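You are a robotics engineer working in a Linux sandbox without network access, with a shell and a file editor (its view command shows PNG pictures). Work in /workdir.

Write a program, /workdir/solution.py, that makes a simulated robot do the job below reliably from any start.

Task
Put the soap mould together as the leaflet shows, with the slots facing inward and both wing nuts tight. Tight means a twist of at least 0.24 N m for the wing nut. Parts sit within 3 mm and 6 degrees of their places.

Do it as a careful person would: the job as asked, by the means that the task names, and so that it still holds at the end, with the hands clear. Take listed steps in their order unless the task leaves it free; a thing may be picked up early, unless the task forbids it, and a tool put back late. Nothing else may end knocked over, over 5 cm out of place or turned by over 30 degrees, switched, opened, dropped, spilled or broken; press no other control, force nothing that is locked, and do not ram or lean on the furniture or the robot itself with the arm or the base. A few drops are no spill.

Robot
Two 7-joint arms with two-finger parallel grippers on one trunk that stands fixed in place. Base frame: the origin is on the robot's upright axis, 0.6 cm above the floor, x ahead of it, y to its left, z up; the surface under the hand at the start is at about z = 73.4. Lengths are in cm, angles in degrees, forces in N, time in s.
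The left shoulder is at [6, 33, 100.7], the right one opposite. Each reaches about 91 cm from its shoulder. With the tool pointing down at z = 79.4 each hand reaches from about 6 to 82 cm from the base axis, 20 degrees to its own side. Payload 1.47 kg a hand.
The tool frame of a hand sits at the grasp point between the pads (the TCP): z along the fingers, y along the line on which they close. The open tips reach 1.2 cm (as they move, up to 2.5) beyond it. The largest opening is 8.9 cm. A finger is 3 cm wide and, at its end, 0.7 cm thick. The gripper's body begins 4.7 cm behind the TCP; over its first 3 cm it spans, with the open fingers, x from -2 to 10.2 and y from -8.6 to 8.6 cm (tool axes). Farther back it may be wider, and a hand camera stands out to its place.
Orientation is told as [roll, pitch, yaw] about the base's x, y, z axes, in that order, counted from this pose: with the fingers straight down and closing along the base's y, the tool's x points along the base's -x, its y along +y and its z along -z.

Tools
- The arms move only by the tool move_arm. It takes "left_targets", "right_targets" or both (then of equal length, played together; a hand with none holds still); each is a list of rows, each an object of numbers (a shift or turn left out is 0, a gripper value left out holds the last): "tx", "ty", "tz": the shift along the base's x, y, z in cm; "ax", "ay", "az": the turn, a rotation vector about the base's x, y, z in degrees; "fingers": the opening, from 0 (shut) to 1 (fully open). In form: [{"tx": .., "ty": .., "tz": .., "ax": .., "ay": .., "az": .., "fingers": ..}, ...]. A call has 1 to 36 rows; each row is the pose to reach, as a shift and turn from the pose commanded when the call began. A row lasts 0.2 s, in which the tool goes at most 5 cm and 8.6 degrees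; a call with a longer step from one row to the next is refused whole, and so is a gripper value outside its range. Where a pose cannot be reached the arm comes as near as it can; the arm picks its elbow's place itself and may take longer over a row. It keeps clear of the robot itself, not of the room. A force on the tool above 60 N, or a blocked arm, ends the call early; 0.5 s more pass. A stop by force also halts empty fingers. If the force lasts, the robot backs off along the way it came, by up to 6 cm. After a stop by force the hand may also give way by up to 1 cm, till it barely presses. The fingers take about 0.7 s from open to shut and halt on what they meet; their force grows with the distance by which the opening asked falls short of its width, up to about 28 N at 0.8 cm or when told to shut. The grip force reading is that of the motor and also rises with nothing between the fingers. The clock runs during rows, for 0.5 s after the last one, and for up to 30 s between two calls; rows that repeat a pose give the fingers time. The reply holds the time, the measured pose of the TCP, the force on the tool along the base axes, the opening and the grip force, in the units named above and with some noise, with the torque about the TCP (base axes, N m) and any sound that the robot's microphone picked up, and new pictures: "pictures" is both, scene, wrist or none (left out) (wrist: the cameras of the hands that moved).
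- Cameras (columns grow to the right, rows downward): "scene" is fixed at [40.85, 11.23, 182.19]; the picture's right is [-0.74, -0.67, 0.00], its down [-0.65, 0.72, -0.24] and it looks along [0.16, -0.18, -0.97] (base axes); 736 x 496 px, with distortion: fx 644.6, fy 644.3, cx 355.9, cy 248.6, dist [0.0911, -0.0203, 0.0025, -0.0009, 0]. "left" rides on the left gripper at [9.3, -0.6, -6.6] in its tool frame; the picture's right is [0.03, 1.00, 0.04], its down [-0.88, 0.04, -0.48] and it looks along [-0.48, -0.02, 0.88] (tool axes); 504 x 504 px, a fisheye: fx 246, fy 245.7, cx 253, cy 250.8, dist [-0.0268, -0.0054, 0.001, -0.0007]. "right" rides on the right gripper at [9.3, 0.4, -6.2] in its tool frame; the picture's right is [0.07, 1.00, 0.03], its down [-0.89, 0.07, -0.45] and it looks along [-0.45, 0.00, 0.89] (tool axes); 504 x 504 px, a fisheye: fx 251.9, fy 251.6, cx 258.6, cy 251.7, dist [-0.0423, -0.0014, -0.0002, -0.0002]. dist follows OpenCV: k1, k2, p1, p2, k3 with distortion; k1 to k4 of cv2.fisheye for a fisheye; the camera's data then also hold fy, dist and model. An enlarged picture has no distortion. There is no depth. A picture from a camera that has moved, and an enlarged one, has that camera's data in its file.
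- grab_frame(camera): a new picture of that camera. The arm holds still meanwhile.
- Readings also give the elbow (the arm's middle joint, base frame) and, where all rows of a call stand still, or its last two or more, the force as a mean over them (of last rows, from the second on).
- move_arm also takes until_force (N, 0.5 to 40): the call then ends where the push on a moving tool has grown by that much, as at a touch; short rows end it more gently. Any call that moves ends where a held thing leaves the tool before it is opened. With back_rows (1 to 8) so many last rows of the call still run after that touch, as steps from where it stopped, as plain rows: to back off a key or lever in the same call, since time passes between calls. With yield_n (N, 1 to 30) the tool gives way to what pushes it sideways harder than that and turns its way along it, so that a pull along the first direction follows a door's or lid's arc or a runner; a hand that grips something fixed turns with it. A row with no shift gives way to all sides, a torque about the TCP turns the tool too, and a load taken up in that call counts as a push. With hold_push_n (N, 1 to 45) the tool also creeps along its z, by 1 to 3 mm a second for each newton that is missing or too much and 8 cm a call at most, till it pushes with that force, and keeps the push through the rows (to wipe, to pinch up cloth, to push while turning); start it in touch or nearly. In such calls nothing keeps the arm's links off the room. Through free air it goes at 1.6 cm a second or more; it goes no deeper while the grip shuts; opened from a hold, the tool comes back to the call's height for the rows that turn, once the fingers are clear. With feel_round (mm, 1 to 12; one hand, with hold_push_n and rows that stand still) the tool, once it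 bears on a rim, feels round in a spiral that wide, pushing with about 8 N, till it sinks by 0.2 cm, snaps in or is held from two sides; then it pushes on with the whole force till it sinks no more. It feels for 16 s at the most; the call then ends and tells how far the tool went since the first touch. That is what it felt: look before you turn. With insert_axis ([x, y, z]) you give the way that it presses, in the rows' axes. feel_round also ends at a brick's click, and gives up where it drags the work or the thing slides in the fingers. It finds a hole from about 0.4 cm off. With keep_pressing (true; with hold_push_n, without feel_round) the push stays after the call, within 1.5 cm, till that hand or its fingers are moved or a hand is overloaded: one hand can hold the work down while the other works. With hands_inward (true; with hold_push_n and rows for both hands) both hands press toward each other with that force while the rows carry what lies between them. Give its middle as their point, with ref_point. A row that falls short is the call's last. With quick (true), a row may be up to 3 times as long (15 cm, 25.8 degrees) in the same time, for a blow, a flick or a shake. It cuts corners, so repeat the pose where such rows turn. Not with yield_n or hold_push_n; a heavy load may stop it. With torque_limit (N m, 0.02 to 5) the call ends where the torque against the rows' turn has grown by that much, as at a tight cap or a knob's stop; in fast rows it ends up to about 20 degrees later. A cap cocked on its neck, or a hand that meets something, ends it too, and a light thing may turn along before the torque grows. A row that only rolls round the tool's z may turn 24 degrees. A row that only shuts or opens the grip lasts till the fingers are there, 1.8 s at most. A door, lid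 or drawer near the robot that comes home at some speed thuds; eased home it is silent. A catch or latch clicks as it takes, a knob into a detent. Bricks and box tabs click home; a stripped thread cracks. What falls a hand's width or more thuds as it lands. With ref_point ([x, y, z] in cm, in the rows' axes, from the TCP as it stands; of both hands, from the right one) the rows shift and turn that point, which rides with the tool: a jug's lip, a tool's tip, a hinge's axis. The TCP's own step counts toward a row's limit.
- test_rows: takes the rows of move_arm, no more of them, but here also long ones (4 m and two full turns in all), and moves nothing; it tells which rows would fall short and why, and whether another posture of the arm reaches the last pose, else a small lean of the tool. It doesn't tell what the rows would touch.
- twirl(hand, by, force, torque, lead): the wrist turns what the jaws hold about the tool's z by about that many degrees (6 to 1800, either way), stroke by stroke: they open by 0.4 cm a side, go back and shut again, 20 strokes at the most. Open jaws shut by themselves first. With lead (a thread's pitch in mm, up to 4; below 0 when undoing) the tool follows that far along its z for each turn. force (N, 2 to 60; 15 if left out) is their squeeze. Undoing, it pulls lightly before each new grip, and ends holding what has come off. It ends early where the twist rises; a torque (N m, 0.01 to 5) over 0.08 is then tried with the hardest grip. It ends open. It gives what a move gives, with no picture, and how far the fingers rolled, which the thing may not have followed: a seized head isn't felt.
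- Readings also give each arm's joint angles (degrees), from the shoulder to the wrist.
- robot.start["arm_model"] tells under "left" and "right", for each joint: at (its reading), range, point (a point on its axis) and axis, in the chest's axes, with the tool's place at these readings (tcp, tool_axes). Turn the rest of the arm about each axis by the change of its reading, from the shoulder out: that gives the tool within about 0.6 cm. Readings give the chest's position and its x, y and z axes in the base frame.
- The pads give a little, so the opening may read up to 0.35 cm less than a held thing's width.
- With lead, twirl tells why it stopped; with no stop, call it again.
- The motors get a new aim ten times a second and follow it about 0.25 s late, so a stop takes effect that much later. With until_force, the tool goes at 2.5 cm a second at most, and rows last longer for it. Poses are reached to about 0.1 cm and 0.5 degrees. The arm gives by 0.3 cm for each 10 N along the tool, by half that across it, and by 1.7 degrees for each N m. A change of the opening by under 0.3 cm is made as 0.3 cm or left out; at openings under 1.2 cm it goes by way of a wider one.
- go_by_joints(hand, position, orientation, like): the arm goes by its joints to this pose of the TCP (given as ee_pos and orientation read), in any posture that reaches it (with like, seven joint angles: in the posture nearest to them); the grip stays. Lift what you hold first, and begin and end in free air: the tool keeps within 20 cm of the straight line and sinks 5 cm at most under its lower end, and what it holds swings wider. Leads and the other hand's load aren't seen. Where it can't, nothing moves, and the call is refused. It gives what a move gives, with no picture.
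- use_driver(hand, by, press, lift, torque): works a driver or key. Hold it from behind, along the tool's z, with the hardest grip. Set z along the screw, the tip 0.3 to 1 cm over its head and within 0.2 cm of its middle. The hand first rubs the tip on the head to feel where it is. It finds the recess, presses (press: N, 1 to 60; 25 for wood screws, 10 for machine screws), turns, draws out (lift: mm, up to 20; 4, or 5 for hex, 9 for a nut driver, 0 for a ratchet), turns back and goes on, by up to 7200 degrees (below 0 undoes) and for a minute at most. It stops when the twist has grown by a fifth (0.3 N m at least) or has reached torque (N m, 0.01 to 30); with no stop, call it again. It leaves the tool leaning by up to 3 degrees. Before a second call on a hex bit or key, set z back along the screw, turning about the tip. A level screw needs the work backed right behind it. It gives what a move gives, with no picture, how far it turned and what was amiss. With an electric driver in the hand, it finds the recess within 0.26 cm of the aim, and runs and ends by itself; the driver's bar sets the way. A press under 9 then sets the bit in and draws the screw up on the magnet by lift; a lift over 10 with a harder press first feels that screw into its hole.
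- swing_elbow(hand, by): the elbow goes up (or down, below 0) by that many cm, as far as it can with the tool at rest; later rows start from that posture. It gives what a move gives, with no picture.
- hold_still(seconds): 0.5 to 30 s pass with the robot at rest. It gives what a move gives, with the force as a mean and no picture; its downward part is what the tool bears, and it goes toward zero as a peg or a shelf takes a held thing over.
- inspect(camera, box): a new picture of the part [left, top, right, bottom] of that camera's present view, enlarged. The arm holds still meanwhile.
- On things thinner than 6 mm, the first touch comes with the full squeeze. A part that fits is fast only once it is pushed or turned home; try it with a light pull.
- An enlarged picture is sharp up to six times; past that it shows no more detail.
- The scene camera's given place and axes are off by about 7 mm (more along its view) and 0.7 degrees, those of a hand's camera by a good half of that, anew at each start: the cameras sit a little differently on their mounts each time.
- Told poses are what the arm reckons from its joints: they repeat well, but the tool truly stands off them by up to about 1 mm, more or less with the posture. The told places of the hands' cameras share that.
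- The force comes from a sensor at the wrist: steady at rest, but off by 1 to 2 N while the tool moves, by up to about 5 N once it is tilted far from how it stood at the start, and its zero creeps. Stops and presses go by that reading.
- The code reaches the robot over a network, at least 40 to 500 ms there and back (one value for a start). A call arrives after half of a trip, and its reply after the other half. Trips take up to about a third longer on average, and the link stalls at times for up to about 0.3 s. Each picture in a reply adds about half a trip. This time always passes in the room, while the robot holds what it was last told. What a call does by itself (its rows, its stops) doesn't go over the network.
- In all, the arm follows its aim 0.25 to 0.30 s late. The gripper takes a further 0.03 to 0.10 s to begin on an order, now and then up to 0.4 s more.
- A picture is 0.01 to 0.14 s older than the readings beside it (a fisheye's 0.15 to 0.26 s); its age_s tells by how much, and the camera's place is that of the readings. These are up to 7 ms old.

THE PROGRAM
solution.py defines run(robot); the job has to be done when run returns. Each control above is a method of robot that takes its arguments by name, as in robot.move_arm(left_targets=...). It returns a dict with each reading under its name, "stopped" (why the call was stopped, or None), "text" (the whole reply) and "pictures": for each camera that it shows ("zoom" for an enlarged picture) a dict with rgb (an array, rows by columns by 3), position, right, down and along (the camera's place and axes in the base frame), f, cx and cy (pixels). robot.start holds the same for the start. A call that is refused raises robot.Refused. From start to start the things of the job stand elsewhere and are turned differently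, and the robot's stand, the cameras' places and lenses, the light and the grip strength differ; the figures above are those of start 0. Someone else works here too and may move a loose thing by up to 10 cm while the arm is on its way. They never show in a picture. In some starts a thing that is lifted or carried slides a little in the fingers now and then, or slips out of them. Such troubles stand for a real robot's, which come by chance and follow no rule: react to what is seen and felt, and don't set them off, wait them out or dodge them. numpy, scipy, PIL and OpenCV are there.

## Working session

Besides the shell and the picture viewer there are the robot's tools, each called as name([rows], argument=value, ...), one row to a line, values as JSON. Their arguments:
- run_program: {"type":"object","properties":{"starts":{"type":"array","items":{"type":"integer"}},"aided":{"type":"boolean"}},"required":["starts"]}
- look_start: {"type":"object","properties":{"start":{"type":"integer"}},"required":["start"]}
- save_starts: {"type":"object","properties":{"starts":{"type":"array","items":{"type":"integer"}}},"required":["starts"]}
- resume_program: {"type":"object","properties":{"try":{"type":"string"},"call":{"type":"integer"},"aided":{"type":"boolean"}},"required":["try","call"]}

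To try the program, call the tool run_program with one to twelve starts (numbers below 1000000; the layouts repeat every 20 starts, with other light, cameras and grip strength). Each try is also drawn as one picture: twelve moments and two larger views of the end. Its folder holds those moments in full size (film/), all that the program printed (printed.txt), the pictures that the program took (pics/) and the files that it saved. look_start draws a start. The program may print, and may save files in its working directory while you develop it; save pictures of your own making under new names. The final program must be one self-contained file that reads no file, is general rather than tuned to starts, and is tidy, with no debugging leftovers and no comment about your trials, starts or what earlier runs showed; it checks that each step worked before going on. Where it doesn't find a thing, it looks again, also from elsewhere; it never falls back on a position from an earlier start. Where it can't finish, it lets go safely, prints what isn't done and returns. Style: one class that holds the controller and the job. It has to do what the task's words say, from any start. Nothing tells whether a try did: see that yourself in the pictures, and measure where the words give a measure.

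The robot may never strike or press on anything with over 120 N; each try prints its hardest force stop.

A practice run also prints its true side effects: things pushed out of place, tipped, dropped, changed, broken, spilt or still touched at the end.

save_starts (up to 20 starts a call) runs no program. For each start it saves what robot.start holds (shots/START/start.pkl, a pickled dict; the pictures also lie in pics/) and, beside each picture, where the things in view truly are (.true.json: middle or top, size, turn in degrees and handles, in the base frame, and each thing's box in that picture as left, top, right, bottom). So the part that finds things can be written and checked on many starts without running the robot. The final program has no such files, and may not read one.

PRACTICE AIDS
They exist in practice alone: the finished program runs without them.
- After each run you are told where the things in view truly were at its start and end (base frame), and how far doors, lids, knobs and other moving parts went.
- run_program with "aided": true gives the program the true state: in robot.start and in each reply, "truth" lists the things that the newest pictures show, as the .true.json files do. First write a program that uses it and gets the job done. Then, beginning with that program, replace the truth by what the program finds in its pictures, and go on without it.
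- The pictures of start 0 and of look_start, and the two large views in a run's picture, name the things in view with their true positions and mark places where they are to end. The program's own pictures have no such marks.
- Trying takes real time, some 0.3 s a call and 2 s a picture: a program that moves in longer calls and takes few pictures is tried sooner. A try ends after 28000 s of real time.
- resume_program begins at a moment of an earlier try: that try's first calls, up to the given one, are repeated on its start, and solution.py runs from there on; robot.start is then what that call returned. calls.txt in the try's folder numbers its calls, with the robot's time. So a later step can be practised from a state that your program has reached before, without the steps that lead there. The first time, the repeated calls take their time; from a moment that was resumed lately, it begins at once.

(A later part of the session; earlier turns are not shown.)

```bash
cd /workdir && cat src/g_work.py
```

```text
    # ------------------------------------------------------------ planning

    def seat_of(self, kind, seat):
        """Where a seat is now; a plate's or a yoke's seat follows the boards as they stand in their grooves."""
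        frame = SEATS[kind][seat].copy()
        frame[:3, 3] *= self.scale
        boards = self.fitted("board")
        if kind in PLATES and len(boards) == 2:
            a, b = (inward(self.base, outward(board, (0, 0, BOARD_HEIGHT))) * self.scale
                    for board in sorted(boards, key=lambda board: board.seat))
            frame = pose(frame[:3, 3] + (a + b) / 2 * [1, 1, 0], turn(Z, heading(b - a) - 90))
        return self.base.frame @ frame

    def seat_goals(self, kind):
        taken = [part.seat for part in self.fitted(kind)]
        lean, sweep = (8, 180) if kind == "wing nut" else (50, 0)
        return [Record(frame=self.seat_of(kind, seat) @ pose(rotation=turn(Z, spin)), seat=seat, spin=spin, cost=0,
                       hover=ENTRY[kind] + 1.3, leeway=3.2 if kind in PLATES else 0, lean=lean, sweep=sweep)
                for seat in range(len(SEATS[kind])) if seat not in taken for spin in SPINS[kind]]

    def free_spots(self, part, count):
        """Points of the bare table within easy reach, with room for the part round them."""
        clear, room = self.chart.room[::4, ::4], min(part.shape.radius, 6) + 3
        grid = np.stack(np.meshgrid(self.chart.xs, self.chart.ys, [self.table], indexing="ij"), -1)[::4, ::4, 0]
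        spots, clear = grid[clear > room], clear[clear > room]
        for thing in without(self.things, part):
            clear = np.minimum(clear, norm(spots[:, None, :2] - outward(thing, thing.shape.skin[::7])[:, :2]).min(1))
        reach = np.min([((norm(spots[:, :2] - arm.shoulder[:2]) - 50) / 10) ** 2
                        + (max(0, norm(goal.frame[:2, 3] - arm.shoulder[:2]) - 60) / 4) ** 2
                        for arm in self.arms for goal in self.seat_goals(part.kind)], axis=0)
        costs = reach + norm(spots - middle(part)) / 40 - np.minimum(clear, 14) / 4
        chosen = []
        for k in np.argsort(costs):
            if clear[k] > room and len(chosen) < count and all(norm(spots[k] - spot) > 8 for spot in chosen):
                chosen.append(spots[k])
        return chosen

    def table_goals(self, part, tilts):
        """Goals on the bare table, with the part tilted so far from upright; a nut then falls back on its foot or side."""
        goals = []
        for (rank, spot), tilt, yaw in product(enumerate(self.free_spots(part, 4)), tilts, range(0, 360, 30)):
            frame, rest = (pose(spot * [1, 1, 0], turn(Z, yaw)) @ self.lying(part.kind, turn(X, each)).frame
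                           for each in (tilt, 90 * int(tilt / 90)))
            goals.append(Record(frame=frame, rest=rest, seat=None, hover=HOVER, leeway=0.3, lean=63, sweep=0,
                                cost=(tilt / 14) ** 2 + 0.2 * rank))
        return goals

    def reachable(self, arm, *tools):
        """The strain of these tool poses; it is infinite if one is out of reach."""
        stands = [posture(arm.shoulder, tool) for tool in tools]
        return max(map(strain, stands)) if all(map(in_reach, stands)) else np.inf

    def shortfall(self, arm, tool, width, goal, obstacles):
        """How far over its goal a part has to be let go for the hand to stay clear; infinite if that is too far."""
        for short in np.arange(0, goal.leeway + 0.1, 0.3):
            if not self.blocked(arm, shifted(tool, short * Z), width + 0.7, obstacles, 0.08):
                return short
        return np.inf

    def takes(self, part, ways=grasps):
        """The grasps of a part that an arm can reach, cheapest first."""
        takes = [Record(arm=arm, grasp=grasp, free=None, cost=grasp.cost + 0.1 * (arm.side * middle(part)[1] < 0)
                        + self.reachable(arm, grasp.tool, backed(grasp.tool, grasp, HOVER)))
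                 for grasp, arm in product(ways(part, self.table), self.arms)]
        return sorted((take for take in takes if take.cost < np.inf), key=lambda take: take.cost)

    def can_take(self, take, part):
        """Whether the hand has room for a grasp."""
        if take.free is None:
            grasp, play = take.grasp, min(1.6, take.grasp.opening - take.grasp.width)
            tools = [backed(grasp.tool, grasp, rise) for rise in (0, 1.2, HOVER)]
            take.free = not any(self.blocked(take.arm, tool, grasp.opening, self.obstacles(part), margin)
                                or any(touches(limb, part, 0.3 * play) for limb in gripper(tool, grasp.opening))
                                for tool, margin in zip(tools, (0.2, 0.2, 0.5)))
        return take.free

    def delivery(self, take, goal, part):
        """The cost of bringing a part to a goal with a grasp; infinite if that can't be done."""
        tool = goal.frame @ inverse(take.grasp.grip)
        rolled = [tool @ pose(rotation=turn(Z, each)) for each in range(0, goal.sweep + 1, 20)]
        cost = self.reachable(take.arm, shifted(tool, goal.hover * Z), *rolled)
        if cost < np.inf:
            cost += 0.4 * self.shortfall(take.arm, tool, take.grasp.width, goal, self.obstacles(part))
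        return cost

    def can_carry(self, take, part, frame):
        """Whether there is a way for the part from where it is taken to a pose."""
        grasp = take.grasp
        return self.route(take.arm, backed(grasp.tool, grasp, HOVER), frame @ inverse(grasp.grip), grasp.width,
                          self.obstacles(part), moved(part, grasp.grip)) is not None

    def plan(self, part, goals):
        """The cheapest way for one hand to take the part and put it on one of the goals, or None."""
        options, frames = [], np.reshape([goal.frame for goal in goals], (-1, 4, 4))
        for take in self.takes(part) if goals else []:
            tools = frames @ inverse(take.grasp.grip)
            leans = np.degrees(np.arccos(np.clip(-tools[:, 2, 2], -1, 1)))
            turned = np.abs(wrapped(heading(tools[:, :3, 1]) - heading(take.grasp.tool[:3, 1])))
            costs = take.cost + (leans / 35) ** 2 + turned / 500
            options += [(costs[k] + goal.cost, take, goal) for k, goal in enumerate(goals) if leans[k] < goal.lean]
        plans = []
        for cost, take, goal in sorted(options, key=lambda option: option[0]):
            if len(plans) > 5 or any(plan.cost < cost - 0.3 for plan in plans):
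                break
            cost += self.delivery(take, goal, part) if self.can_take(take, part) else np.inf
            if cost < np.inf:
                plans.append(Record(takes=[take], goal=goal, cost=cost))
        return next((plan for plan in sorted(plans, key=lambda plan: plan.cost)
                     if self.can_carry(plan.takes[0], part, shifted(plan.goal.frame, plan.goal.hover * Z))), None)

    def meeting(self, first, second, part):
        """A pose of the part at which it can pass from the first hand's grasp to the second's, or None."""
        def stations(frame):
            tools = [frame @ inverse(take.grasp.grip) for take in (first, second)]
            return [(take, tool, backed(tool, take.grasp, distance))
                    for take, tool, distance in zip((first, second), tools, (RETREAT, HOVER))]

        options = [(sum(self.reachable(take.arm, tool, back) + (angle(tool[:3, 2], -Z) / 50) ** 2
                        for take, tool, back in stations(frame)), frame)
                   for frame in meetings(first.grasp.grip, second.grasp.grip, first.arm.side, self.table)]
        for cost, frame in sorted(options, key=lambda option: option[0])[:4]:
            others = [limbs(take.arm.shoulder, tool, take.grasp.opening) for take, tool, _ in stations(frame)[::-1]]
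            obstacles = self.obstacles(part) + [moved(part, frame)]
            if cost < np.inf and self.can_carry(first, part, frame) and all(
                    self.route(take.arm, self.parking(take.arm), back, FULL_OPENING, obstacles + other)
                    for (take, _, back), other in zip(stations(frame), others)):
                return frame
        return None

    def plan_handover(self, part):
        """The cheapest way to a seat on which one hand takes the part and passes it to the other, or None."""
        firsts = list(islice((take for take in self.takes(part) if self.can_take(take, part)), 30))
        if not firsts or part.kind == "wing nut":
            return None
        seconds = [(take.cost + self.delivery(take, goal, part), take, goal) for goal in self.seat_goals(part.kind)
                   for arm in self.arms for take in islice((take for take in self.takes(moved(part, goal.frame))
                                                            if take.arm is arm and take.grasp.way == 0), 30)]
        pairs = sorted(((first.cost + cost, first, second, goal) for first, (cost, second, goal) in product(firsts, seconds)
                        if cost < np.inf and first.arm is not second.arm), key=lambda pair: pair[0])
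        for cost, first, second, goal in islice((pair for pair in pairs if go_together(pair[1].grasp, pair[2].grasp)), 40):
            frame = self.meeting(first, second, part)
            if frame is not None:
                return Record(takes=[first, second], meeting=frame, goal=goal, cost=cost)
        return None

    def plan_relaying(self, part):
        """A way to lay a nut down, or tip it off its head, so that it can be stood up; or None."""
        def handy(nut):
            return any(take.cost < 2 and angle(take.grasp.grip[:3, 2], -Z) < 55 and self.can_take(take, nut)
                       for take in self.takes(nut))

        with self.missing([part]):
            plans = (self.plan(part, [goal for goal in self.table_goals(part, both(tilt)) if handy(moved(part, goal.rest))])
                     for tilt in (90, 130, 150) if part.kind == "wing nut")
            return next(filter(None, plans), None)

    def plan_fetching(self, part):
        """A grasp by which a part can at least be brought to a handier place, or None."""
        for ways in [grasps] + [rough_grasps] * 12:
            for take in islice((take for take in self.takes(part, ways) if self.can_take(take, part)), 6):
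                if self.can_carry(take, part, self.parking(take.arm) @ take.grasp.grip):
                    return Record(takes=[take], goal=None)
        return None

    def choose(self, kind):
        """A loose part and the most direct plan for it; one that has strayed from its rack comes first."""
        loose = sorted((part for part in self.parts(kind) if part.seat is None), key=lambda part: middle(part)[0])
        planners = [lambda part: self.plan(part, self.seat_goals(kind)),
                    lambda part: self.plan(part, self.table_goals(part, STANDING_TILTS.get(kind, (0,)))),
                    self.plan_handover, self.plan_relaying, self.plan_fetching]
        for racked, planner, part in product((False, True), planners, loose):
            plan = racked == bool(part.carrier) and planner(part)
            if plan:
                return part, plan
        raise RuntimeError(f"no {kind} can be taken")

    # ------------------------------------------------------------ taking and putting down

    def grasp(self, arm, part, grasp, tool):
        """Closes the fingers on a part, coming from a little way back; beside a thin one they first feel for the table."""
        self.slide(arm, backed(tool, grasp, HOVER - 1))
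        if corners([part])[:, 2].max() < self.table + 0.7:
            arrived = self.slide(arm, backed(tool, grasp, 0.6), 0.4, grasp.width + 0.9)
            self.slide(arm, backed(tool, grasp, -0.8), 0.07, until_force=3)
        else:
            arrived = self.slide(arm, tool, 0.4, until_force=6)
        width = self.set_fingers(arm, 0) if arrived else 0
        if width < 0.15 or grasp.way is not None and not -0.45 < width - grasp.width < 0.25:
            self.set_fingers(arm, grasp.opening)
            self.slide(arm, backed(tool, grasp, HOVER), 0.5)
            raise Mishap("the fingers missed it")
        arm.load, arm.grip, arm.width = part, pinched(part, grasp, self.tool(arm)), width
        part.carrier = part.seat = None

    def pick(self, part, take):
        """Takes the part and lifts it, unless a close look finds it somewhere else."""
        arm, grasp, planned = take.arm, take.grasp, part.frame
        expect(self.go(arm, backed(grasp.tool, grasp, HOVER), grasp.opening), "the hand did not get to it")
        expect(self.confirm(arm, part, outward(part, grasp.point)), "it is not where it was")
        tool = part.frame @ inverse(planned) @ grasp.tool
        distance, degrees = gap(tool, grasp.tool)
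        if distance > 1 or degrees > 10:
            return False
        self.grasp(arm, part, grasp, tool)
        self.slide(arm, backed(tool, grasp, HOVER), 0.5)
        return True

    def let_go(self, arm, play, away):
        arm.load = None
        self.set_fingers(arm, arm.width + play)
        self.slide(arm, shifted(arm.aim, away), 1.0)

    def see_load(self, arm, views):
        """Corrects the pose of the part in the hand, which may have slid and turned between the pads."""
        part, pads = arm.load, self.tool(arm) @ pose(1.5 * Z)
        frames = [part.frame] + [part.frame @ pose(rotation=turn(Z, 180))] * (part.kind == "board")
        slid = [pads @ pose((x, 0, z), turn(Y, tilt)) @ inverse(pads) @ part.frame
                for (x, z), tilt in product(((0, 0), (0, 1), (-1, 0.5), (1, 0.5)), (0, -8, 8, -22, 22))]
        with self.missing([part]):
            found = [self.sighting(views, [moved(part, frame)], GRIPPED, doubt, pads)
                     for frame, doubt in product(frames, (0.15, 0.5))]
            if not any(each.score > CERTAIN for each in found):
                found += [self.sighting(views, [moved(part, frame)], GRIPPED, 0.4, pads) for frame in slid]
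        expect(self.adopt([part], found, SURE - 0.05), "it sits badly in the fingers")
        arm.grip = inverse(self.tool(arm)) @ part.frame

    def look_at_load(self, arm, part):
        return self.look(arm, None, self.near(part, carry(self.tool(arm), 3 * Z), 9))

    def hand_over(self, part, plan):
        """Passes the part from the first hand of the plan to the second."""
        (giver, giving), (taker, taking) = ((take.arm, take.grasp) for take in plan.takes)
        expect(self.go(giver, plan.meeting @ inverse(giver.grip)), "there is no way to the other hand")
        self.see_load(giver, self.look_at_load(giver, part))
        ready = backed(part.frame @ inverse(taking.grip), taking, HOVER)
        expect(self.travel(taker, ready, taking.opening), "the other hand did not get to it")
        self.see_load(giver, self.look_at_load(giver, part) + self.look_at_load(taker, part))
        self.grasp(taker, part, taking, part.frame @ inverse(taking.grip))
        self.let_go(giver, 1.6, RETREAT * giver.aim[:3, :3] @ giving.back)
< truncated lines 240-275 >
...ip_of(0)))
        arm, away = self.nearest_first(point)[0], -seat[:3, 1]
        tool = min((pointing(point, heading(seat[:3, 0]) + half) for half in (0, 180)),
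                   key=lambda tool: abs(posture(arm.shoulder, tool).roll))
        if self.go(arm, shifted(tool, 2.2 * away), 0):
            self.slide(arm, tool, 0.12, until_force=4)
            self.slide(arm, shifted(arm.aim, away + HOVER * Z), 0.5)
        board.frame, board.home = seat, inverse(self.base.frame) @ seat

    def see_mould(self, arm, part, *patches):
        """Corrects the mould's pose and returns views of a part over it, by this hand and by the idle one."""
        views, family = self.look(arm, None, *patches), self.family(self.base)
        self.level(family)
        for board in self.fitted("board") if not self.fitted("yoke") else []:
            self.see_lean(views, board)
        if not self.recognise(views, family, 11):
            return None
        if part.kind in PLATES:
            fit(views, [group([board], SLOTTED, board.frame) for board in self.fitted("board")], self.obstacles(), 0.08)
        if self.other(arm).parked:
            around = np.vstack([patches[0] + offset for offset in product(both(2), both(2), (0, -5))])
            aside = self.look(self.other(arm), around)
            slack = [(aside[0].stance.slack, 3 * STANCE_SPREAD)]
            if fit(aside, [group(family, FIXED)], self.obstacles(), 0.3, slack) > SURE - 0.1:
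                views += aside
        return views

    def seated_tool(self, arm, goal):
        """The tool's pose when the part in the hand is on its seat."""
        return self.seat_of(arm.load.kind, goal.seat) @ pose(rotation=turn(Z, goal.spin)) @ inverse(arm.grip)

    def line_up(self, arm, goal):
        """Brings the part in the hand right over its seat, by sight."""
        part = arm.load
        for _ in range(6):
            hover = shifted(self.seated_tool(arm, goal), goal.hover * self.base.frame[:3, 2])
            distance, degrees = gap(hover, self.tool(arm))
            (self.slide if distance < 1.5 and degrees < 8 else self.go)(arm, hover)
            points = self.near(part, carry(self.tool(arm), 2 * Z), 9)
            foot = points[points[:, 2] < points[:, 2].min() + 0.5]
            under = np.vstack([foot + offset for offset in product(both(1), both(1), (0, -2))])
            views = self.see_mould(arm, part, points, under)
            if not views:
                self.find_again(self.base)
                continue
            self.see_load(arm, views)
            foot = part.shape.box[::2]
            off = inward(moved(part, self.seated_tool(arm, goal) @ arm.grip), outward(part, foot)) - foot
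            if np.abs(off[:, :2]).max() < 0.3:
                return
        raise Mishap("it does not line up with its seat")

    def height_over(self, arm, tool):
        return (self.tool(arm)[:3, 3] - tool[:3, 3]) @ self.base.frame[:3, 2]

    def lower(self, arm, tool, entry, short, force=5):
        """Lowers the hand to so far short of a pose, or till something bears it; slowly at the entry and the end."""
        heights = [self.height_over(arm, tool)]
        while heights[-1] > short:
            gently = abs(heights[-1] - entry - 0.1) < 0.55 or heights[-1] < short + 0.7
            heights.append(max(short, heights[-1] - (0.1 if gently else 0.35)))
        tools = [shifted(tool, height * self.base.frame[:3, 2]) for height in heights + [short]]
        self.play(arm, line(arm.aim, tools[0]) + tools[1:], until_force=force)
        return self.height_over(arm, tool)

    def wiggle(self, arm):
        """Circles a little while pressing lightly, so that an edge that has caught slips into its slot."""
        offsets = [turn(Z, 720 * share) @ X * 0.2 * np.sin(np.pi * share) - 0.1 * Z for share in np.linspace(0, 1, 16)]
        self.play(arm, [shifted(arm.aim, offset) for offset in offsets] + [arm.aim] * 2)

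    def insert(self, arm, goal):
        """Carries the part in the hand to its seat and lowers it in."""
        part = arm.load
        entry = ENTRY[part.kind] * self.scale
        for attempt in range(4):
            self.line_up(arm, goal)
            tool = self.seated_tool(arm, goal)
            short = min(self.shortfall(arm, tool, arm.width, goal, self.obstacles(part)), goal.leeway) or -0.2
            enough = max(short, 0) + DEEP_ENOUGH[part.kind]
            height = self.lower(arm, tool, entry, short)
            if part.kind not in ON_STUDS and enough < height < entry + 0.3:
                self.wiggle(arm)
                height = self.lower(arm, tool, entry, short)
            elif abs(height - entry) < 0.3 and attempt:
                self.play(arm, [arm.aim] * 3, hold_push_n=5, feel_round=4, insert_axis=[0, 0, -1])
                arm.aim, height = self.tool(arm), self.height_over(arm, tool)
                tool = shifted(arm.aim, -height * Z)
            if enough < height < entry - 0.25:
                height = self.lower(arm, tool, entry, short, 10)
            if height < enough:
                return
            self.slide(arm, shifted(tool, goal.hover * Z), 1.0)
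        raise Mishap("it does not go into its seat")

    def note_seated(self, part, goal):
        """Counts a part as fitted; a nut stays as high and as turned as it is, till it is run down."""
        frame = self.seat_of(part.kind, goal.seat) @ pose(rotation=turn(Z, goal.spin))
        if part.kind == "wing nut":
            offset = inverse(frame) @ part.frame
            frame = frame @ pose(offset[2, 3] * Z, footprint(offset)[:3, :3])
        part.carrier, part.seat, part.home = self.base, goal.seat, inverse(self.base.frame) @ frame
        self.level(self.family(self.base))

    def sits_right(self, arm, part):
        """Looks whether a part that was let go is where it belongs."""
        views = self.see_mould(arm, part, self.near(part, carry(self.tool(arm), 6 * Z), 9))
        if not views:
            return False
        with self.missing([part]):
            found = (self.sighting(views, [part], SEATED, doubt) for doubt in (0.2, 0.08))
            seen = max(found, key=lambda each: each.score)
        return seen.score > SURE and norm(middle(seen.things[0]) - middle(part)) < 0.3

    def fit_part(self, arm, goal):
        """Puts the part in the hand on a seat, and presses it home if it sticks on the way."""
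        part = arm.load
        self.insert(arm, goal)
        tool = self.seated_tool(arm, goal)
        if part.kind == "wing nut":
            self.roll(arm, min(179, 150 - self.wrist(arm)), hold_push_n=3, torque_limit=0.15)
            arm.aim, arm.trust = self.tool(arm), 1
        self.let_go(arm, 0.8, HOVER * Z)
        self.note_seated(part, goal)
        if self.sits_right(arm, part):
            return
        if part.kind in PLATES:
            above = arm.aim
            self.set_fingers(arm, 0)
            self.slide(arm, tool, 0.2, until_force=8)
            self.slide(arm, above)
        if not self.sits_right(arm, part):
            part.carrier = part.seat = None
            raise Mishap("it does not sit right")

    def note_if_seated(self, part):
        """Counts a part as fitted if it has been found on a free seat."""
        nearest, straightest = (0.9, 16) if part.kind == "wing nut" else (0.35, 5)
        for goal in self.seat_goals(part.kind):
            distance, degrees = gap(goal.frame, part.frame)
            if distance < nearest and degrees < straightest:
                self.note_seated(part, goal)

    def carry_out(self, part, plan):
        if not self.pick(part, plan.takes[0]):
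            return
        if len(plan.takes) > 1:
            self.hand_over(part, plan)
        if plan.goal is None:
            self.recover(part)
        else:
            (self.put_down if plan.goal.seat is None else self.fit_part)(plan.takes[-1].arm, plan.goal)

    def recover(self, part):
        """Empties the hands and finds out where the part has come to rest."""
        for arm in self.arms:
            self.set_aside(arm)
        self.find_again(part)
        self.note_if_seated(part)

    def place(self, kind):
        """Gets one more part of this kind onto a seat."""
        for _ in range(14):
            for board in self.fitted("board"):
                if angle(board.home[:3, 2], Z) > 2:
                    self.right_board(board)
            part, plan = self.choose(kind)
            try:
                self.carry_out(part, plan)
            except Mishap as mishap:
                print(f"{kind}: {mishap}")
                self.recover(part)
            if part.seat is not None:
                return
        raise RuntimeError(f"a {kind} could not be fitted")

    # ------------------------------------------------------------ the nuts

    def wrist(self, arm):
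        """The last joint's angle, counted clockwise."""
        return -arm.side * self.read(arm, "joint angles")[6]

    def twist(self, arm):
        """The torque with which the work resists a clockwise roll."""
        return -self.read(arm, "torque") @ self.tool(arm)[:3, 2]

    def fork_point(self, nut):
        return carry(nut.frame, (FORK_HEIGHT * self.scale + tip_of(FORK_OPENING)) * Z)

    def reach_wings(self, arm, nut):
        """Comes down on a nut, by sight, with the fingers either side of its wings."""
        def astride():
            tools = [pointing(self.fork_point(nut), heading(nut.frame[:3, 0]) + half) for half in (0, 180)]
            return min(tools, key=lambda tool: abs(posture(arm.shoulder, tool).roll) + gap(tool, arm.aim)[1] / 4)

        for _ in range(3):
            if self.travel(arm, shifted(astride(), HOVER * Z), CLEAR_OF_WINGS):
                views = self.look(arm, None, self.square(middle(nut), 4) + (nut.frame[2, 3] - self.table) * Z)
                if not self.recognise(views, self.family(self.base), 11):
                    self.find_again(self.base)
                    continue
                self.score(views, [nut], SPINNING, 0.3)
                nut.frame[2, 3] = self.table + nut.home[2, 3]
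                tool = astride()
                if gap(shifted(tool, HOVER * Z), arm.aim)[0] < 1.5:
                    self.slide(arm, shifted(tool, 1.5 * Z), opening=2.4)
                    if self.slide(arm, tool, 0.2, until_force=5):
                        return
        raise RuntimeError("a hand cannot get at a nut's wings")

    def fork(self, arm, nut, back):
        """Opens the fingers, rolls back and sets them loosely either side of the nut's wings."""
        self.set_fingers(arm, CLEAR_OF_WINGS)
        self.roll(arm, -back)
        tool = pose(self.fork_point(nut), arm.aim[:3, :3])
        if gap(tool, arm.aim)[0] > 0.12:
            self.slide(arm, tool)
        if self.set_fingers(arm, FORK_OPENING) > FORK_OPENING + 0.6:
            raise RuntimeError("the fingers missed a nut's wings")

    def grip_wings(self, arm):
        """Shuts the fingers from the fork by steps, so as not to jolt the mould."""
        for share in (2 / 3, 1 / 3, 0):
            self.set_fingers(arm, share * FORK_OPENING)

    def hold_mould(self, arm, nut):
        """Keeps the mould from turning by gripping a nut's wings, with the camera away from the other hand."""
        if angle(arm.aim[:3, 0], (middle(self.base) - middle(nut)) * [1, 1, 0]) < 45 and abs(self.wrist(arm)) > 15:
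            self.fork(arm, nut, HALF_TURN * np.sign(self.wrist(arm)))
        self.grip_wings(arm)

    def run_down(self, arm, nut):
        """Spins a nut, half a turn at a time, till it bears on the yoke."""
        lowest = self.table + SEATS["wing nut"][nut.seat][2, 3] * self.scale
        self.set_fingers(arm, FORK_OPENING)
        for _ in range(26):
            if self.wrist(arm) > 60:
                self.fork(arm, nut, HALF_TURN)
            start = self.wrist(arm)
            self.roll(arm, min(HALF_TURN, 100 - start), torque_limit=SEATED_TWIST)
            nut.frame[2, 3] = max(lowest, nut.frame[2, 3] - PITCH * (self.wrist(arm) - start) / 360)
            if "torque" in (self.reading["stopped"] or ""):
                return
        raise RuntimeError("a nut does not run down its thread")

    def nudge(self, arm, degrees):
        """Rolls the tool slowly and rests, so that the twist can be read."""
        step = pose(rotation=turn(Z, degrees / 2))
        self.play(arm, [arm.aim @ step] + [arm.aim @ step @ step] * 4)

    def tighten(self, arm, nut):
        """Grips the wings and turns in small steps; tells whether the full twist was reached."""
        self.set_fingers(arm, CLEAR_OF_WINGS)
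        self.settle(arm)
        zero = self.twist(arm)
        self.fork(arm, nut, HALF_TURN if self.wrist(arm) > 40 else 10)
        self.grip_wings(arm)
        twist, start = 0, self.wrist(arm)
        while twist < FINAL_TWIST and self.wrist(arm) < start + 110:
            self.nudge(arm, np.clip((FINAL_TWIST - twist) / 0.01, 3, 12))
            twist = self.twist(arm) - zero
        for _ in range(8):
            if self.twist(arm) - zero > 0.08:
                self.nudge(arm, -1)
        return twist >= FINAL_TWIST

    def fasten(self):
        """Tightens each nut with the hand on its side, while the other hand holds the mould."""
        pairs = list(zip(self.arms, sorted(self.parts("wing nut"), key=lambda nut: -middle(nut)[1])))
        for arm in self.arms:
            self.park(arm)
        for arm, nut in pairs:
            self.reach_wings(arm, nut)
        for working, holding in (pairs, pairs[::-1]):
            self.hold_mould(*holding)
            for _ in range(6):
                self.run_down(*working)
                if self.tighten(*working):
                    self.tight += 1
                    break

    # ------------------------------------------------------------ the whole job

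    def stand_down(self):
        """Puts down what the hands hold and takes them away from the work."""
        for arm in self.arms:
            if not arm.load and not arm.parked:
                self.set_fingers(arm, max(2, self.opening(arm)))
                self.slide(arm, drawn_in(arm.shoulder, shifted(arm.aim, HOVER * Z)), 1.0)
        for arm in self.arms:
            self.set_aside(arm)
            self.park(arm)

    def run(self):
        try:
            self.take_stock()
            for kind in SEATS:
                while self.seat_goals(kind):
                    self.place(kind)
            self.fasten()
        except (RuntimeError, self.robot.Refused) as trouble:
            print(f"Stopped: {trouble}")
        with suppress(RuntimeError, self.robot.Refused):
            self.stand_down()
        left = {f"{kind} to fit": len(seats) - len(self.fitted(kind)) for kind, seats in SEATS.items()}
        left = [f"{count} x {what}" for what, count in {**left, "wing nut to tighten": 2 - self.tight}.items() if count]
        print("Not done: " + ", ".join(left) if left else "The mould is put together and both wing nuts are tight.")
```

```bash
cd /workdir && sed -n 238,278p src/g_work.py && cat src/f_find.py
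```

```text
        self.grasp(taker, part, taking, part.frame @ inverse(taking.grip))
        self.let_go(giver, 1.6, RETREAT * giver.aim[:3, :3] @ giving.back)

    def put_down(self, arm, goal):
        """Stands the part in the hand on the table."""
        part, tool = arm.load, goal.frame @ inverse(arm.grip)
        expect(self.go(arm, shifted(tool, HOVER * Z)), "there is no way to put it down")
        self.lower(arm, tool, 0, -0.2)
        self.let_go(arm, 1.7, HOVER * Z)
        part.rest = goal.rest
        self.level([part])

    def set_aside(self, arm):
        """Lowers what the hand holds, however it sits there, onto the bare table and lets go of it."""
        while arm.load:
            with suppress(Mishap):
                height = arm.aim[2, 3] - corners([arm.load] + self.body(arm))[:, 2].min()
                for spot, spin in product(self.free_spots(arm.load, 12), (0, 60, -60, 120, -120, 180)):
                    tool = pose(spot + (height + 6) * Z, turn(Z, spin) @ arm.aim[:3, :3])
                    if self.reachable(arm, tool) < 1 and self.go(arm, tool):
                        break
                self.slide(arm, shifted(arm.aim, (self.table + height - 1 - arm.aim[2, 3]) * Z), 0.25, until_force=4)
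                self.let_go(arm, 2.5, 8 * Z)

    # ------------------------------------------------------------ fitting parts

    def see_lean(self, views, board):
        """Notes whether a fitted board stands upright or, wedged by a plate, leans outward in its groove."""
        frames = [self.seat_of("board", board.seat) @ pose(rotation=turn(X, lean)) for lean in (0, 4, 7, 10)]
        with self.missing([board]):
            scores = [self.sighting(views, [moved(board, frame)], SLOTTED, 0.1, frame).score for frame in frames]
        scores[0] = max(SURE, scores[0] + 0.1)
        board.home = inverse(self.base.frame) @ frames[np.argmax(scores)]

    def right_board(self, board):
        """Pushes a leaning board back upright with the shut fingers."""
        seat = self.seat_of("board", board.seat)
        point = carry(seat, (0, -0.6 * self.scale - 0.7, BOARD_HEIGHT * self.scale - 1 + tip_of(0)))
        arm, away = self.nearest_first(point)[0], -seat[:3, 1]
        tool = min((pointing(point, heading(seat[:3, 0]) + half) for half in (0, 180)),
                   key=lambda tool: abs(posture(arm.shoulder, tool).roll))
    # ------------------------------------------------------------ finding things

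    def standing(self, kind, place=(0, 0, 0), scale=None):
        """A thing at a place, given at nominal size, over the point x = y = 0 of the table."""
        scale = scale or self.scale
        return make_thing(kind, pose(np.multiply(place, scale) + self.table * Z), scale)

    def lying(self, kind, rotation):
        """A thing that rests, turned like this, on that point of the table."""
        points = shape_of(kind).corners @ rotation.T
        thing = self.standing(kind, -np.r_[(points.min(0) + points.max(0))[:2] / 2, points[:, 2].min()])
        return make_thing(kind, thing.frame @ pose(rotation=rotation), self.scale)

    def score(self, views, things, spread, doubt, frame=None, rescale=False):
        """Fits things that move as one, and tells from 0 to 1 how well the views bear them out."""
        support = fit(views, [group(things, spread, frame)], self.obstacles(), doubt, rescale=rescale)
        return support * solidity(views, things, self.obstacles()) ** 3

    def sighting(self, views, things, *how):
        """Copies of the things, fitted to the views, with their score."""
        copies = [moved(thing, thing.frame) for thing in things]
        return Record(things=copies, score=self.score(views, copies, *how))

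    def sightings(self, views, things, spot, half, sweep, count=4, rescale=False):
        """Likely places of things that stand together, best first; the last view that shows enough is searched."""
        area, spread = self.square(spot, 0.5 * (half + things[0].shape.radius)), UNPLACED if rescale else RESTING
        wide = [view for view in views if shows(view.lens, project(view.lens, eye_of(view.stance), area)).all()]
        found = [self.sighting(views, [moved(thing, frame @ thing.frame) for thing in things], spread, 0.3, None, rescale)
                 for frame in search((views[:1] + wide)[-1], things, spot, half, sweep, count)]
        found.sort(key=lambda each: -each.score)
        return [self.hopped(views, found[0], spread)] + found[1:]

    def hopped(self, views, found, spread):
        """A sighting of a big thing, or a better one close by: its repeating edges can catch a fit beside its place."""
        while found.things[0].shape.radius > 8 and 0.05 < found.score < CERTAIN:
            hops = [found.things[0].frame[:3, :3] @ hop * side for hop, side in product((1.1 * X, 2.3 * X, 1.1 * Y), both(1))]
            best = max((self.sighting(views, [moved(thing, shifted(thing.frame, hop)) for thing in found.things], spread, 0.3)
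                        for hop in hops), key=lambda each: each.score)
            if best.score < found.score + 0.05:
                break
            found = best
        return found

    def has_room(self, things, overlap=0.25):
        """Whether things could be where they are: over the table and not inside anything else."""
        return (self.on_table(middle(things[0])) > 0 and corners(things)[:, 2].min() > self.table - overlap - 0.2
                and not any(touches(thing, other, -overlap) or norm(middle(thing) - middle(other)) < 1 and thing.kind == other.kind
                            or reaches(other, outward(thing, filling_of(thing.kind)), 0.05 - overlap)
                            for thing in things for other in self.obstacles()))

    def chart_table(self):
        self.chart = chart_of([station.views[0] for station in self.survey], self.table)
        self.screens = [leaflet_on(self.chart, self.table), wall_beside(self.chart, self.table)]

    def find_base(self):
        """Adds the base as the survey shows it; tells whether it does."""
        found = []
        for station in sorted(self.survey, key=lambda each: norm(np.subtract(each.spot, (40, 0)))):
            for scale in (0.94, 1.0):
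                base = self.standing("base", scale=scale)
                found += self.sightings(station.views[:1], [base], station.spot, 22, 180, 3, rescale=True)
            best = max(found, key=lambda each: each.score)
            if best.score > CERTAIN:
                break
        if best.score > SURE:
            self.base, self.things = best.things[0], best.things
        return best.score > SURE

    def feel_base(self):
        """Finds the height of the base's top with the fingertips."""
        top = outward(self.base, (0, 0, BASE_TOP))
        arm = self.nearest_first(top)[0]
        tool = pointing(top + tip_of(0) * Z, heading(top - arm.shoulder) + 180)
        if not self.go(arm, shifted(tool, 3.5 * Z), 0) or self.slide(arm, shifted(tool, -3.5 * Z), 0.22, until_force=4):
            raise RuntimeError("the base cannot be felt where it is seen")
        self.table = self.base.frame[2, 3] = self.tool(arm)[2, 3] - tip_of(0) - BASE_TOP
        self.slide(arm, shifted(arm.aim, HOVER * Z))

    def calibrate(self):
        """Corrects both cameras' mounts and the things' size by views all round the base."""
        views, points = [], corners([self.base])
        along = inward(self.base, points)[:, 0]
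        halves = [np.vstack([points[side * along > 0], middle(self.base)]) for side in (-1, 1)]
        for arm, (height, roll, tilt) in product(sorted(self.arms, key=lambda arm: arm.parked), ROUND_THE_BASE):
            if self.go(arm, self.overlook(arm, middle(self.base), height, roll, tilt), FULL_OPENING):
                fresh = self.look(arm, *halves)
                if self.register(fresh):
                    views += fresh
                    self.adjust(views)
        if self.adjust(views + [station.views[0] for station in self.survey]) < SURE + 0.1:
            raise RuntimeError("the views of the base do not agree")

    def register(self, views):
        """Shifts the camera of these views to where it would see the base as they show it; tells if they do."""
        with self.missing([self.base]):
            seen = max((self.sightings(each, [self.standing("base")], middle(self.base), 4, 180, 3, rescale=True)[0]
                        for each in (views, views[::-1])), key=lambda each: each.score)
        eye, copy = eye_of(views[0].stance), seen.things[0]
        place = middle(self.base) + (eye[:3, 3] - middle(copy)) * self.base.scale / copy.scale
        views[0].stance.slack[:3] = carry(inverse(eye), place)
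        return seen.score > SURE + 0.1

    def adjust(self, views):
        """Fits the base, the cameras' mounts and the arm's errors to the views, and tells how well they agree."""
        cameras = [(arm.mount, MOUNT_SPREAD) for arm in self.arms] + [(each.slack, STANCE_SPREAD) for each in stances_of(views)]
        base = group([self.base], FELT, pose(outward(self.base, (0, 0, BASE_TOP))))
        support = fit(views, [base], self.screens, 0.25, cameras, rescale=True)
        self.table, self.scale = self.base.frame[2, 3], self.base.scale
        self.base.rest = pose(self.table * Z)
        return support

    def find_all(self, ways, count):
        """Adds a thing, or a rack with its parts, that rests in any of these ways, till so many are known."""
        kind = ways[0][0][0].kind
        found = [each for station, (things, sweep) in product(self.survey, ways) if len(self.parts(kind)) < count
                 for each in self.sightings(station.views[:1 + (kind in RESTS)], things, station.spot, 18, sweep)]
        for each in sorted(found, key=lambda each: -each.score):
            if len(self.parts(kind)) < count and each.score > SURE and self.has_room(each.things):
                for rider in each.things[1:]:
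                    rider.carrier, rider.home = each.things[0], inverse(each.things[0].frame) @ rider.frame
                self.things += each.things

    def find_parts(self):
        """Adds the racks with their parts, the yokes and the nuts as the survey shows them; tells if all are known."""
        for rack, slots in RACKS.items():
            self.find_all([([self.standing(rack)] + [self.standing(*slot) for slot in slots], 180)], 1)
        for board in self.parts("board"):
            self.see_board([view for station in self.survey for view in station.views], board)
        for kind in ("yoke", "wing nut"):
            self.find_all([([self.lying(kind, rotation)], sweep) for rotation, sweep in RESTS[kind]], 2)
        return all(len(self.parts(kind)) == len(seats) for kind, seats in SEATS.items())

    def take_stock(self):
        """Finds everything on the table; what doesn't show at first is looked for again from other sides."""
        for arm in self.arms:
            self.unfold(arm)
        self.look_over_table(0, -20)
        if not self.find_base():
            self.look_over_table(60, 0)
            if not self.find_base():
                raise RuntimeError("the base is not in sight")
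        self.feel_base()
        self.calibrate()
        self.chart_table()
        if not self.find_parts():
            self.look_over_table(120, 5)
            self.find_parts()

    def parts(self, kind):
        return [thing for thing in self.things if thing.kind == kind]

    def fitted(self, kind):
        return [part for part in self.parts(kind) if part.seat is not None]

    def family(self, carrier):
        """A rack or the base, with the parts that it carries."""
        return [carrier] + [thing for thing in self.things if thing.carrier is carrier]

    def near(self, thing, point, radius):
        """The part of a thing's outline that lies within a radius of a point."""
        points = outward(thing, thing.shape.skin)
        return np.vstack([points[norm(points - point) < radius], point])

    def level(self, things):
        """Gives the first thing its tilt and height at rest and the others their homes, undoing a close look's bias."""
        first, centre = things[0], middle(things[0])
        righting = turn(swing(first.frame[:3, :3] @ first.rest[2, :3], Z))
        first.frame = pose((*centre[:2], middle(moved(first, first.rest))[2]), righting) @ pose(-centre) @ first.frame
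        for rider in things[1:]:
            rider.frame = first.frame @ rider.home

    @contextmanager
    def missing(self, things):
        """For a while, things that are being looked for neither hide nor hinder anything."""
        known, self.things = self.things, without(self.things, *things)
        try:
            yield
        finally:
            self.things = known

    def adopt(self, things, found, least=SURE):
        """Moves things to the best of their sightings, if that is good enough."""
        best = max(found, key=lambda each: each.score, default=None)
        if best is None or best.score < least:
            return False
        for thing, copy in zip(things, best.things):
            thing.frame, thing.rest = (frame @ likeliest_way_up(copy, thing) for frame in (copy.frame, copy.rest))
        return True

    def resting(self, views, things, spot, half):
        """Sightings round a spot of things that rest together on the table."""
        first = things[0]
        if first.kind in RESTS:
            ways = [([self.lying(first.kind, rotation)], sweep) for rotation, sweep in RESTS[first.kind]]
        else:
            back = pose(rotation=turn(Z, -90)) @ pose((*-first.frame[:2, 3], 0))
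            ways = [([moved(thing, back @ thing.frame) for thing in things], 180)]
        return [each for models, sweep in ways for each in self.sightings(views, models, spot, half, sweep, 3)
                if each.score > 0.2 and self.has_room(each.things)]

    def propped(self, views, guesses):
        """Sightings of a part in any pose at all, from the first few guesses that differ and have room."""
        found, tried = [], []
        for guess in guesses:
            points = outward(guess, guess.shape.box)
            if len(tried) < 30 and all(norm(points - other).max() > 1.2 for other in tried) and self.has_room([guess], 0.7):
                tried.append(points)
                found.append(self.sighting(views, [guess], PROPPED, 0.45))
        found += [self.hopped(views, each, PROPPED) for each in sorted(found, key=lambda each: -each.score)[:2]]
        for each in found:
            each.things[0].rest = each.things[0].frame
        return [each for each in found if self.has_room(each.things, 0.5)]

    def recognise(self, views, things, half):
        """Moves things that rest together to where the views show them, about where they were; tells if they do."""
        self.level(things)
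        with self.missing(things):
            found = [self.sighting(views, things, STEADY if things[1:] else RESTING, 0.4)]
            found[0].score += 0.03
            if found[0].score < CERTAIN:
                found += [self.hopped(views, found[0], RESTING)] + self.resting(views, things, middle(things[0]), half)
        return self.adopt(things, found)

    def views_round(self, spot, count):
        """Pairs of a whole and an enlarged view of a spot, from so many sides."""
        arm, pairs = min(self.nearest_first(spot), key=lambda arm: arm.load is None), []
        for roll, tilt in VIEWPOINTS:
            if len(pairs) < count and self.go(arm, self.overlook(arm, spot, 26, roll, tilt), None if arm.load else FULL_OPENING):
                pairs.append(self.look(arm, None, self.square(spot, 16)))
        return pairs

    def berths(self, part):
        """Copies of a part in the racks' slots and on its seats."""
        frames = [rack.frame @ pose(np.multiply(place, self.scale)) for kind, slots in RACKS.items()
                  for rack in self.parts(kind) for _, place in slots if part.kind in dict(slots)]
        return [moved(part, frame) for frame in frames + [goal.frame for goal in self.seat_goals(part.kind)]]

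    def find_stray(self, part, spot):
        """Moves a loose part to where views from round a spot show it, lying or propped up; tells if they do."""
        pairs = self.views_round(spot, 3) if part.kind in RESTS else []
        if not pairs:
            return False
        wide, close = map(list, zip(*pairs))
        views = wide * (part.kind == "board") + close
        with self.missing([part]):
            for thing in [thing for thing in self.things if thing.carrier is None]:
                if norm(middle(thing) - spot) < thing.shape.radius + 12:
                    self.recognise(wide * (thing.kind not in RESTS) + close, self.family(thing), 6)
            found = self.resting(views, [part], spot, 15) + self.propped(views, self.berths(part))
            if not any(each.score > CERTAIN for each in found):
                tilted = [self.lying(part.kind, rotation) for rotation in tilts_of(part.kind)]
                guesses = search_in_space(views[:len(pairs)], tilted, self.things, spot, 12)[:600]
                found += self.propped(views, [each.things[0] for each in found] + guesses)
        seen = self.adopt([part], found, LIKELY)
        if seen and middle(part)[2] > middle(moved(part, part.rest))[2] + 0.5:
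            part.rest = part.frame
        return seen

    def find_again(self, thing):
        """Looks for a thing that is not where it was: round there, all over the table, and on the racks and the base."""
        things = self.family(thing.carrier or thing)
        was = np.r_[middle(things[0])[:2], self.table]
        if self.find_stray(things[0], was):
            return
        spots = [np.array([x, y * side, self.table]) for x, y in SURVEY_SPOTS for side in (-1, 1)]
        for spot in sorted([was] + spots, key=lambda spot: norm(spot - was)):
            with self.missing(things):
                found = [each for pair in self.views_round(spot, 1) for each in self.resting(pair, things, spot, 20)]
            if self.adopt(things, found, LIKELY):
                return
        spots = [outward(other, (x, 0, 0)) for other in self.things if other.kind not in RESTS for x in both(8)]
        if not any(self.find_stray(things[0], spot) for spot in sorted(spots, key=lambda spot: norm(spot - was))):
            raise RuntimeError(f"a {thing.kind} is not in sight")

    def see_board(self, views, board):
        """Finds how far an upright board is shifted lengthwise and on which side its slots are; tells if it shows."""
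        guesses = [board.frame @ pose(0.6 * k * X, turn(Z, spin)) for k, spin in product(range(-3, 4), (0, 180))]
        with self.missing([board]):
            seen = self.adopt([board], [self.sighting(views, [moved(board, frame)], RACKED, 0.2, frame) for frame in guesses])
        face_slots(views, board, self.obstacles())
        if board.carrier:
            home = footprint(inverse(board.carrier.frame) @ board.frame)
            board.home = shifted(home, board.home[2, 3] * Z)
        return seen

    def confirm(self, arm, part, point):
        """Looks at a resting part from close by and corrects its pose; tells whether it is there."""
        views, things = self.look(arm, None, self.near(part, point, 7)), self.family(part.carrier or part)
        if not self.recognise(views, things, 11):
            return False
        if part.kind == "board" and part.frame[2, 2] > 0.9:
            return self.see_board(views, part)
        return part.carrier is None or self.score(views, [part], SLOTTED, 0.1) > SURE
```

```bash
cd /workdir && cat x2.py && cat rl.sh && cat sm.py | head -40 && cat mv.py | head -40
```

```text
# practice only: lets parts fall at random points of their carries
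_travel=MouldJob.travel
def travel(self,arm,end,opening=None):
    part=arm.load
    if part and getattr(part,'drops',0)<DROPS.get(part.kind,0) and norm(middle(part)-middle(self.base))>8 and (np.abs(inward(self.base,(end@arm.grip)[:3,3]))[:2]<(16,5)).all() and gap(arm.aim,end)[0]>6:
        way=self.route(arm,arm.aim,end,self.opening(arm),self.obstacles(part)+self.body(self.other(arm)),self.held(arm))
        if way:
            part.drops=getattr(part,'drops',0)+1
            over=way[0]+way[1][::2];u=RNG.random();k=RNG.integers(1,4) if u<.25 else len(over)-RNG.integers(0,6) if u<.55 else RNG.integers(2,len(over));k=max(1,k);over=over+over[-1:]*4
            if k>9: self.play(arm,over[:k-8])
            seg=over[k-8 if k>9 else 0:k+4];rows=rows_for(arm.aim,seg);seg=seg[:len(rows)]
            rows[max(0,len(rows)-5)]['fingers']=min(1,(arm.width+.6)/FULL_OPENING)
            self.note(self.robot.move_arm(**{arm.name+'_targets':rows}))
            self.note(self.robot.move_arm(**{arm.name+'_targets':[dict(fingers=0)]}))
            log('DROP',part.kind,k,len(over)-4);arm.aim,arm.trust,arm.parked=self.tool(arm),1,False
            self.check_grip(arm,seg)
    return _travel(self,arm,end,opening)
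MouldJob.travel=travel
def print(*a,file=None,flush=False):
    (file or LOG).write(' '.join(map(str,a))+'\n');(file or LOG).flush()
def EXPERIMENT(j):
    global RNG,DROPS
    RNG=np.random.default_rng(int(abs(j.reading['pictures']['left']['position'][0])*1e4)+SALT)
    DROPS={'board':int(RNG.random()<PBOARD),'end board':1,'divider':1,'yoke':1,'wing nut':1}
    j.take_stock()
    for kind in SEATS:
        for _ in SEATS[kind]:
            try: j.place(kind)
            except (RuntimeError,j.robot.Refused) as e:
                log('GAVE UP',kind,repr(e));j.stand_down();j.note(j.robot.grab_frame(camera='scene'))
                if kind=='board': return
                lost=[p for p in j.parts(kind) if p.seat is None and getattr(p,'drops',0)]
                j.things=without(j.things,*lost)
                if 'in sight' not in str(e): j.screens+=lost
    if len(j.family(j.base))==12: j.fasten()
    j.stand_down()
SALT,PBOARD=1,0.4
#!/bin/bash
# rl.sh run from to [width]: raw log lines, condensed
sed -n "$2,$3p" /workdir/runs/$1/log.txt | grep -vE '^ *(confirm|line_up\(|sits_right\(|pick|find_again|find_stray|recover|insert\(|put_down\(|hand_over\(|[a-z ]*: (it|the) )|saw v[0-9]+ (board|plate) rack 1 |as much as was asked' | sed -E 's/ +/ /g; s/\[ /[/g; s/ \]/]/g; s/; the commanded pose.*//; s/([ [-])0\./\1./g; s/ cpu=[0-9]*//; s/^ //' | cut -c1-${4:-200}
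# sm.py RUNPREFIX: one short story per start
import sys,glob,re
for run in sorted(sum([glob.glob(f'/workdir/runs/{a}*') for a in sys.argv[1:]],[])):
    out=[];place='';tw=None;seen=set()
    for n,l in enumerate(open(run+'/log.txt'),1):
        l=re.sub(r' +',' ',l.strip()).replace('[ ','[').replace(' ]',']');l=re.sub(r'([ \[-])0\.(\d)',r'\1.\2',l)
        if l.startswith('calibrate ->'): out.append('cal'+last)
        elif l.startswith('adjust ->'): last=l.split()[2][:3]
        elif l.startswith('place('): out.append(l[6].upper())
        elif l.startswith('MISHAP'): out.append(f'<{n}>' if 'slipped' in l else f'<{n}:{l[7:]}>')
        elif l.startswith('GAVE UP'): out.append('***'+l[8:])
        elif l.startswith('choose ->') and ' to<' not in l: out.append('fetch')
        elif l.startswith(('hand_over(','put_down(','right_board(','wiggle(')): out.append(l.split('(')[0][:4])
        elif l.startswith(('find_stray ->','fell_into_place -> T','sits_right -> F','pick -> F')): out.append(l.replace('find_stray -> ','fs').replace(' -> ','=')[:-3])
        elif l.startswith('NOT SEEN'): out.append('NS'+l.split()[2])
        elif l.startswith(('saw','seated?')):
            s=float(re.search(r' (\d?\.\d\d)[/ ]',l).group(1));v=re.search(r'v\d+',l).group(0)
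            m=re.search(r'TRUE \[(.*)\]',l);e=max(abs(float(x)) for x in m.group(1).split()) if m else 0
            f=re.search(r'flip (\S+)',l)
            if s<.45 or e>.35 or f and float(f.group(1))>s-.02: out.append(f"{v}{'?' if l[1]=='e' else l.split()[2][:2]}{s:.2f}".replace('0.','.')+(f'e{e:.1f}' if e>.35 else '')+(f'f{f.group(1)}' if f else ''))
        elif l.startswith('nudge'):
            t=float(l.split()[5])
            if tw is None: tw=len(out);out.append('');mx=0
            mx=max(mx,t);out[tw]=f'T{mx:.2f}'
        elif l.startswith('tighten'): tw=None
        elif l.startswith('!') and 'force on the tool changed' not in l and 'torque' not in l and 'held thing' not in l and 'it sank' not in l:
            m=re.sub(r'^! \d+ (None )?(stopped in row \d+ )?','',l);k=re.sub(r'\d+','',m)[:40]
            if k not in seen: seen.add(k);out.append(f'!{n}:{m[:70]}')
        elif ('Error' in l or 'Refused' in l) and not l.startswith(('raise','Interr','RuntimeError: no','RuntimeError: a ')): out.append(l[:150])
    print(run.split('/')[-1],' '.join(out))
# mv.py cols scale run:view[r] ...   or run@line (the next view seen after that log line)
exec(open('/workdir/lib.py').read())
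import re
ims=[];C={}
for a in sys.argv[3:]:
    run,sep,n,mode=re.match(r'(\w+)([:@])(\d+)(.*)',a).groups();run='runs/'+run.replace('_','_start');n=int(n)
    D=C[run]=C.get(run) or dump(run)
    if sep=='@': n=int(re.search(r' v(\d+) ',''.join(open(run+'/log.txt').readlines()[n:])).group(1))
    n-=mode.count('-');v=views_of(D,[n])[0]
    im=v.bgr.copy() if 'r' in mode else overlay(v,things_of(event_of(D,n)['before' if 'b' in mode else 'after']))
    im=cv2.resize(im,(500,500*im.shape[0]//im.shape[1]),interpolation=cv2.INTER_AREA)[:500]
    cv2.putText(im,f'{a} v{n}',(3,18),0,.6,(0,255,255),2);ims.append(im)
mont(ims,'/workdir/v/a.png',int(sys.argv[1]),float(sys.argv[2]))
```

```bash
cd /workdir && ./rl.sh 027_start52 84 125 170; echo ...; ./rl.sh 027_start52 280 330 170
```

```text
saw v55 plate rack 6 .62/1 moved [-.07 .1 -.] [.1 .1 -.2] TRUE [. .02 .08]
set_fingers -> .97 
DROP end board 26 27
MISHAP it slipped out of the fingers
saw v61 base 3 .69/1 moved [.01 .01 -.13] [-. -. .] TRUE [-.05 -.03 .19]
saw v61 wing nut 1 .70/1 moved [.07 -. .] [-.1 -1.1 .] TRUE [-.07 -.05 .08]
saw v61 end board 1 .57/8 moved [-.12 -.06 -8.4] [1.7 -.5 -179.1] TRUE [-.09 -.11 -.43]
choose -> [end board<[35.3 -15.84 76.65][.3 1.1 -93.2]> plan(right wNone pt[-. . 4.36] at<[35.28 -15.73 82.02][-.4 . 87.8]>)] 
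NOT SEEN v63 end board 1 .17/2 moved [. . .] [. . .] TRUE [-.09 -.11 -.43]
MISHAP it is not where it was
saw v69 base 3 .69/1 moved [-.01 .01 -.1] [-. -. .] TRUE [-.05 -.01 .16]
saw v69 wing nut 1 .71/1 moved [. .03 -.01] [-. .2 .] TRUE [-.05 -.04 .05]
saw v69 end board 1 .58/7 moved [.34 .03 .06] [.6 -4. -.2] TRUE [-.09 .06 -.48]
choose -> [end board<[35.32 -16.19 76.71][.9 -3. -93.4]> plan(right wNone pt[.03 .14 3.1] at<[35.28 -15.96 78.96][-11.2 . -93.4]>)] 
NOT SEEN v71 end board 1 .23/2 moved [. . .] [. . .] TRUE [-.09 .06 -.48]
MISHAP it is not where it was
...
saw v157 end board 1 .57/7 moved [-.48 .09 .04] [1.3 5.8 -.5] TRUE [-.11 -.11 -.44]
choose -> [end board<[35.37 -15.85 76.67][1.4 1. -93.5]> plan(right wNone pt[-.14 .01 2.94] at<[35.35 -14.97 78.97][4.5 . 84.9]>)] 
saw v159 end board 1 .35/2 moved [-.05 .27 .06] [-.2 -.2 -1.4] TRUE [-.38 -.15 -.51]
set_fingers -> 6.99 
play short <[52. -54. 75.07][4.7 .1 83.6]> at <[52.02 -54.12 81.72][4.5 .2 83.7]> [-1.5 -1.3 .1] [-13.5 21.6 -11.2 114.7 3.4 48.4 69.8]
set_fingers -> 8.87 
NOT SEEN v165 yoke 1 .18/2 moved [. . .] [. . .] TRUE [.13 -3.73 .68]
NOT SEEN v165 wing nut 1 .31/5 moved [. . .] [. . .] TRUE [-.65 .02 .08]
NOT SEEN v165 end board 1 .39/43 moved [. . .] [. . .] TRUE [-1.75 .08 -1.91]
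saw v167 end board 1 .44/2 moved [2.58 -2.81 -5.74] [-1.4 2.1 174.6] TRUE [1.06 2.31 3.93]
Traceback (most recent call last):
File "solution.py", line 2158, in g
try: r=f(self,*a,**k)
~^^^^^^^^^^^^^
File "solution.py", line 1986, in place
raise RuntimeError(f"a {kind} could not be fitted")
RuntimeError: a end board could not be fitted

GAVE UP end board RuntimeError('a end board could not be fitted')
stand_down() t=1161 call=487
set_fingers -> 8.83 
place(end board) t=1176 call=493
choose -> [end board<[50.35 31.31 74.04][.1 .1 72.]> plan(left w0 pt[. -2.15 4.35] at<[52.3 30.68 79.96][.1 . 162.]> to<[37.27 -15.86 81.38][-. .1 175.9]> seat 0 cost .90
saw v169 plate rack 5 .69/1 moved [. .01 -.01] [.1 -.1 .2] TRUE [.01 .01 .08]
set_fingers -> .97 
DROP end board 1 41
MISHAP it slipped out of the fingers
saw v175 plate rack 4 .68/1 moved [.01 -.04 -.01] [-.1 -.1 .1] TRUE [-.03 .02 .09]
saw v175 end board 1 .69/7 moved [.05 -.8 -8.1] [-16.8 -.9 -.1] TRUE [-.11 -.01 .11]
choose -> [end board<[51.07 31.13 74.91][-16.8 -.9 72.1]> plan(left w0 pt[-. -2.15 4.35] at<[51.77 30.8 81.24][-.9 . 162.1]> to<[39.4 6.77 81.31][-. -16.7 175.9]> seat 1 
```

```bash
cd /workdir && python3 mv.py 3 1 027_52:61 027_52:61r 027_52:62r 027_52:63 027_52:159 027_52:158r
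```

```text
(no output)
```

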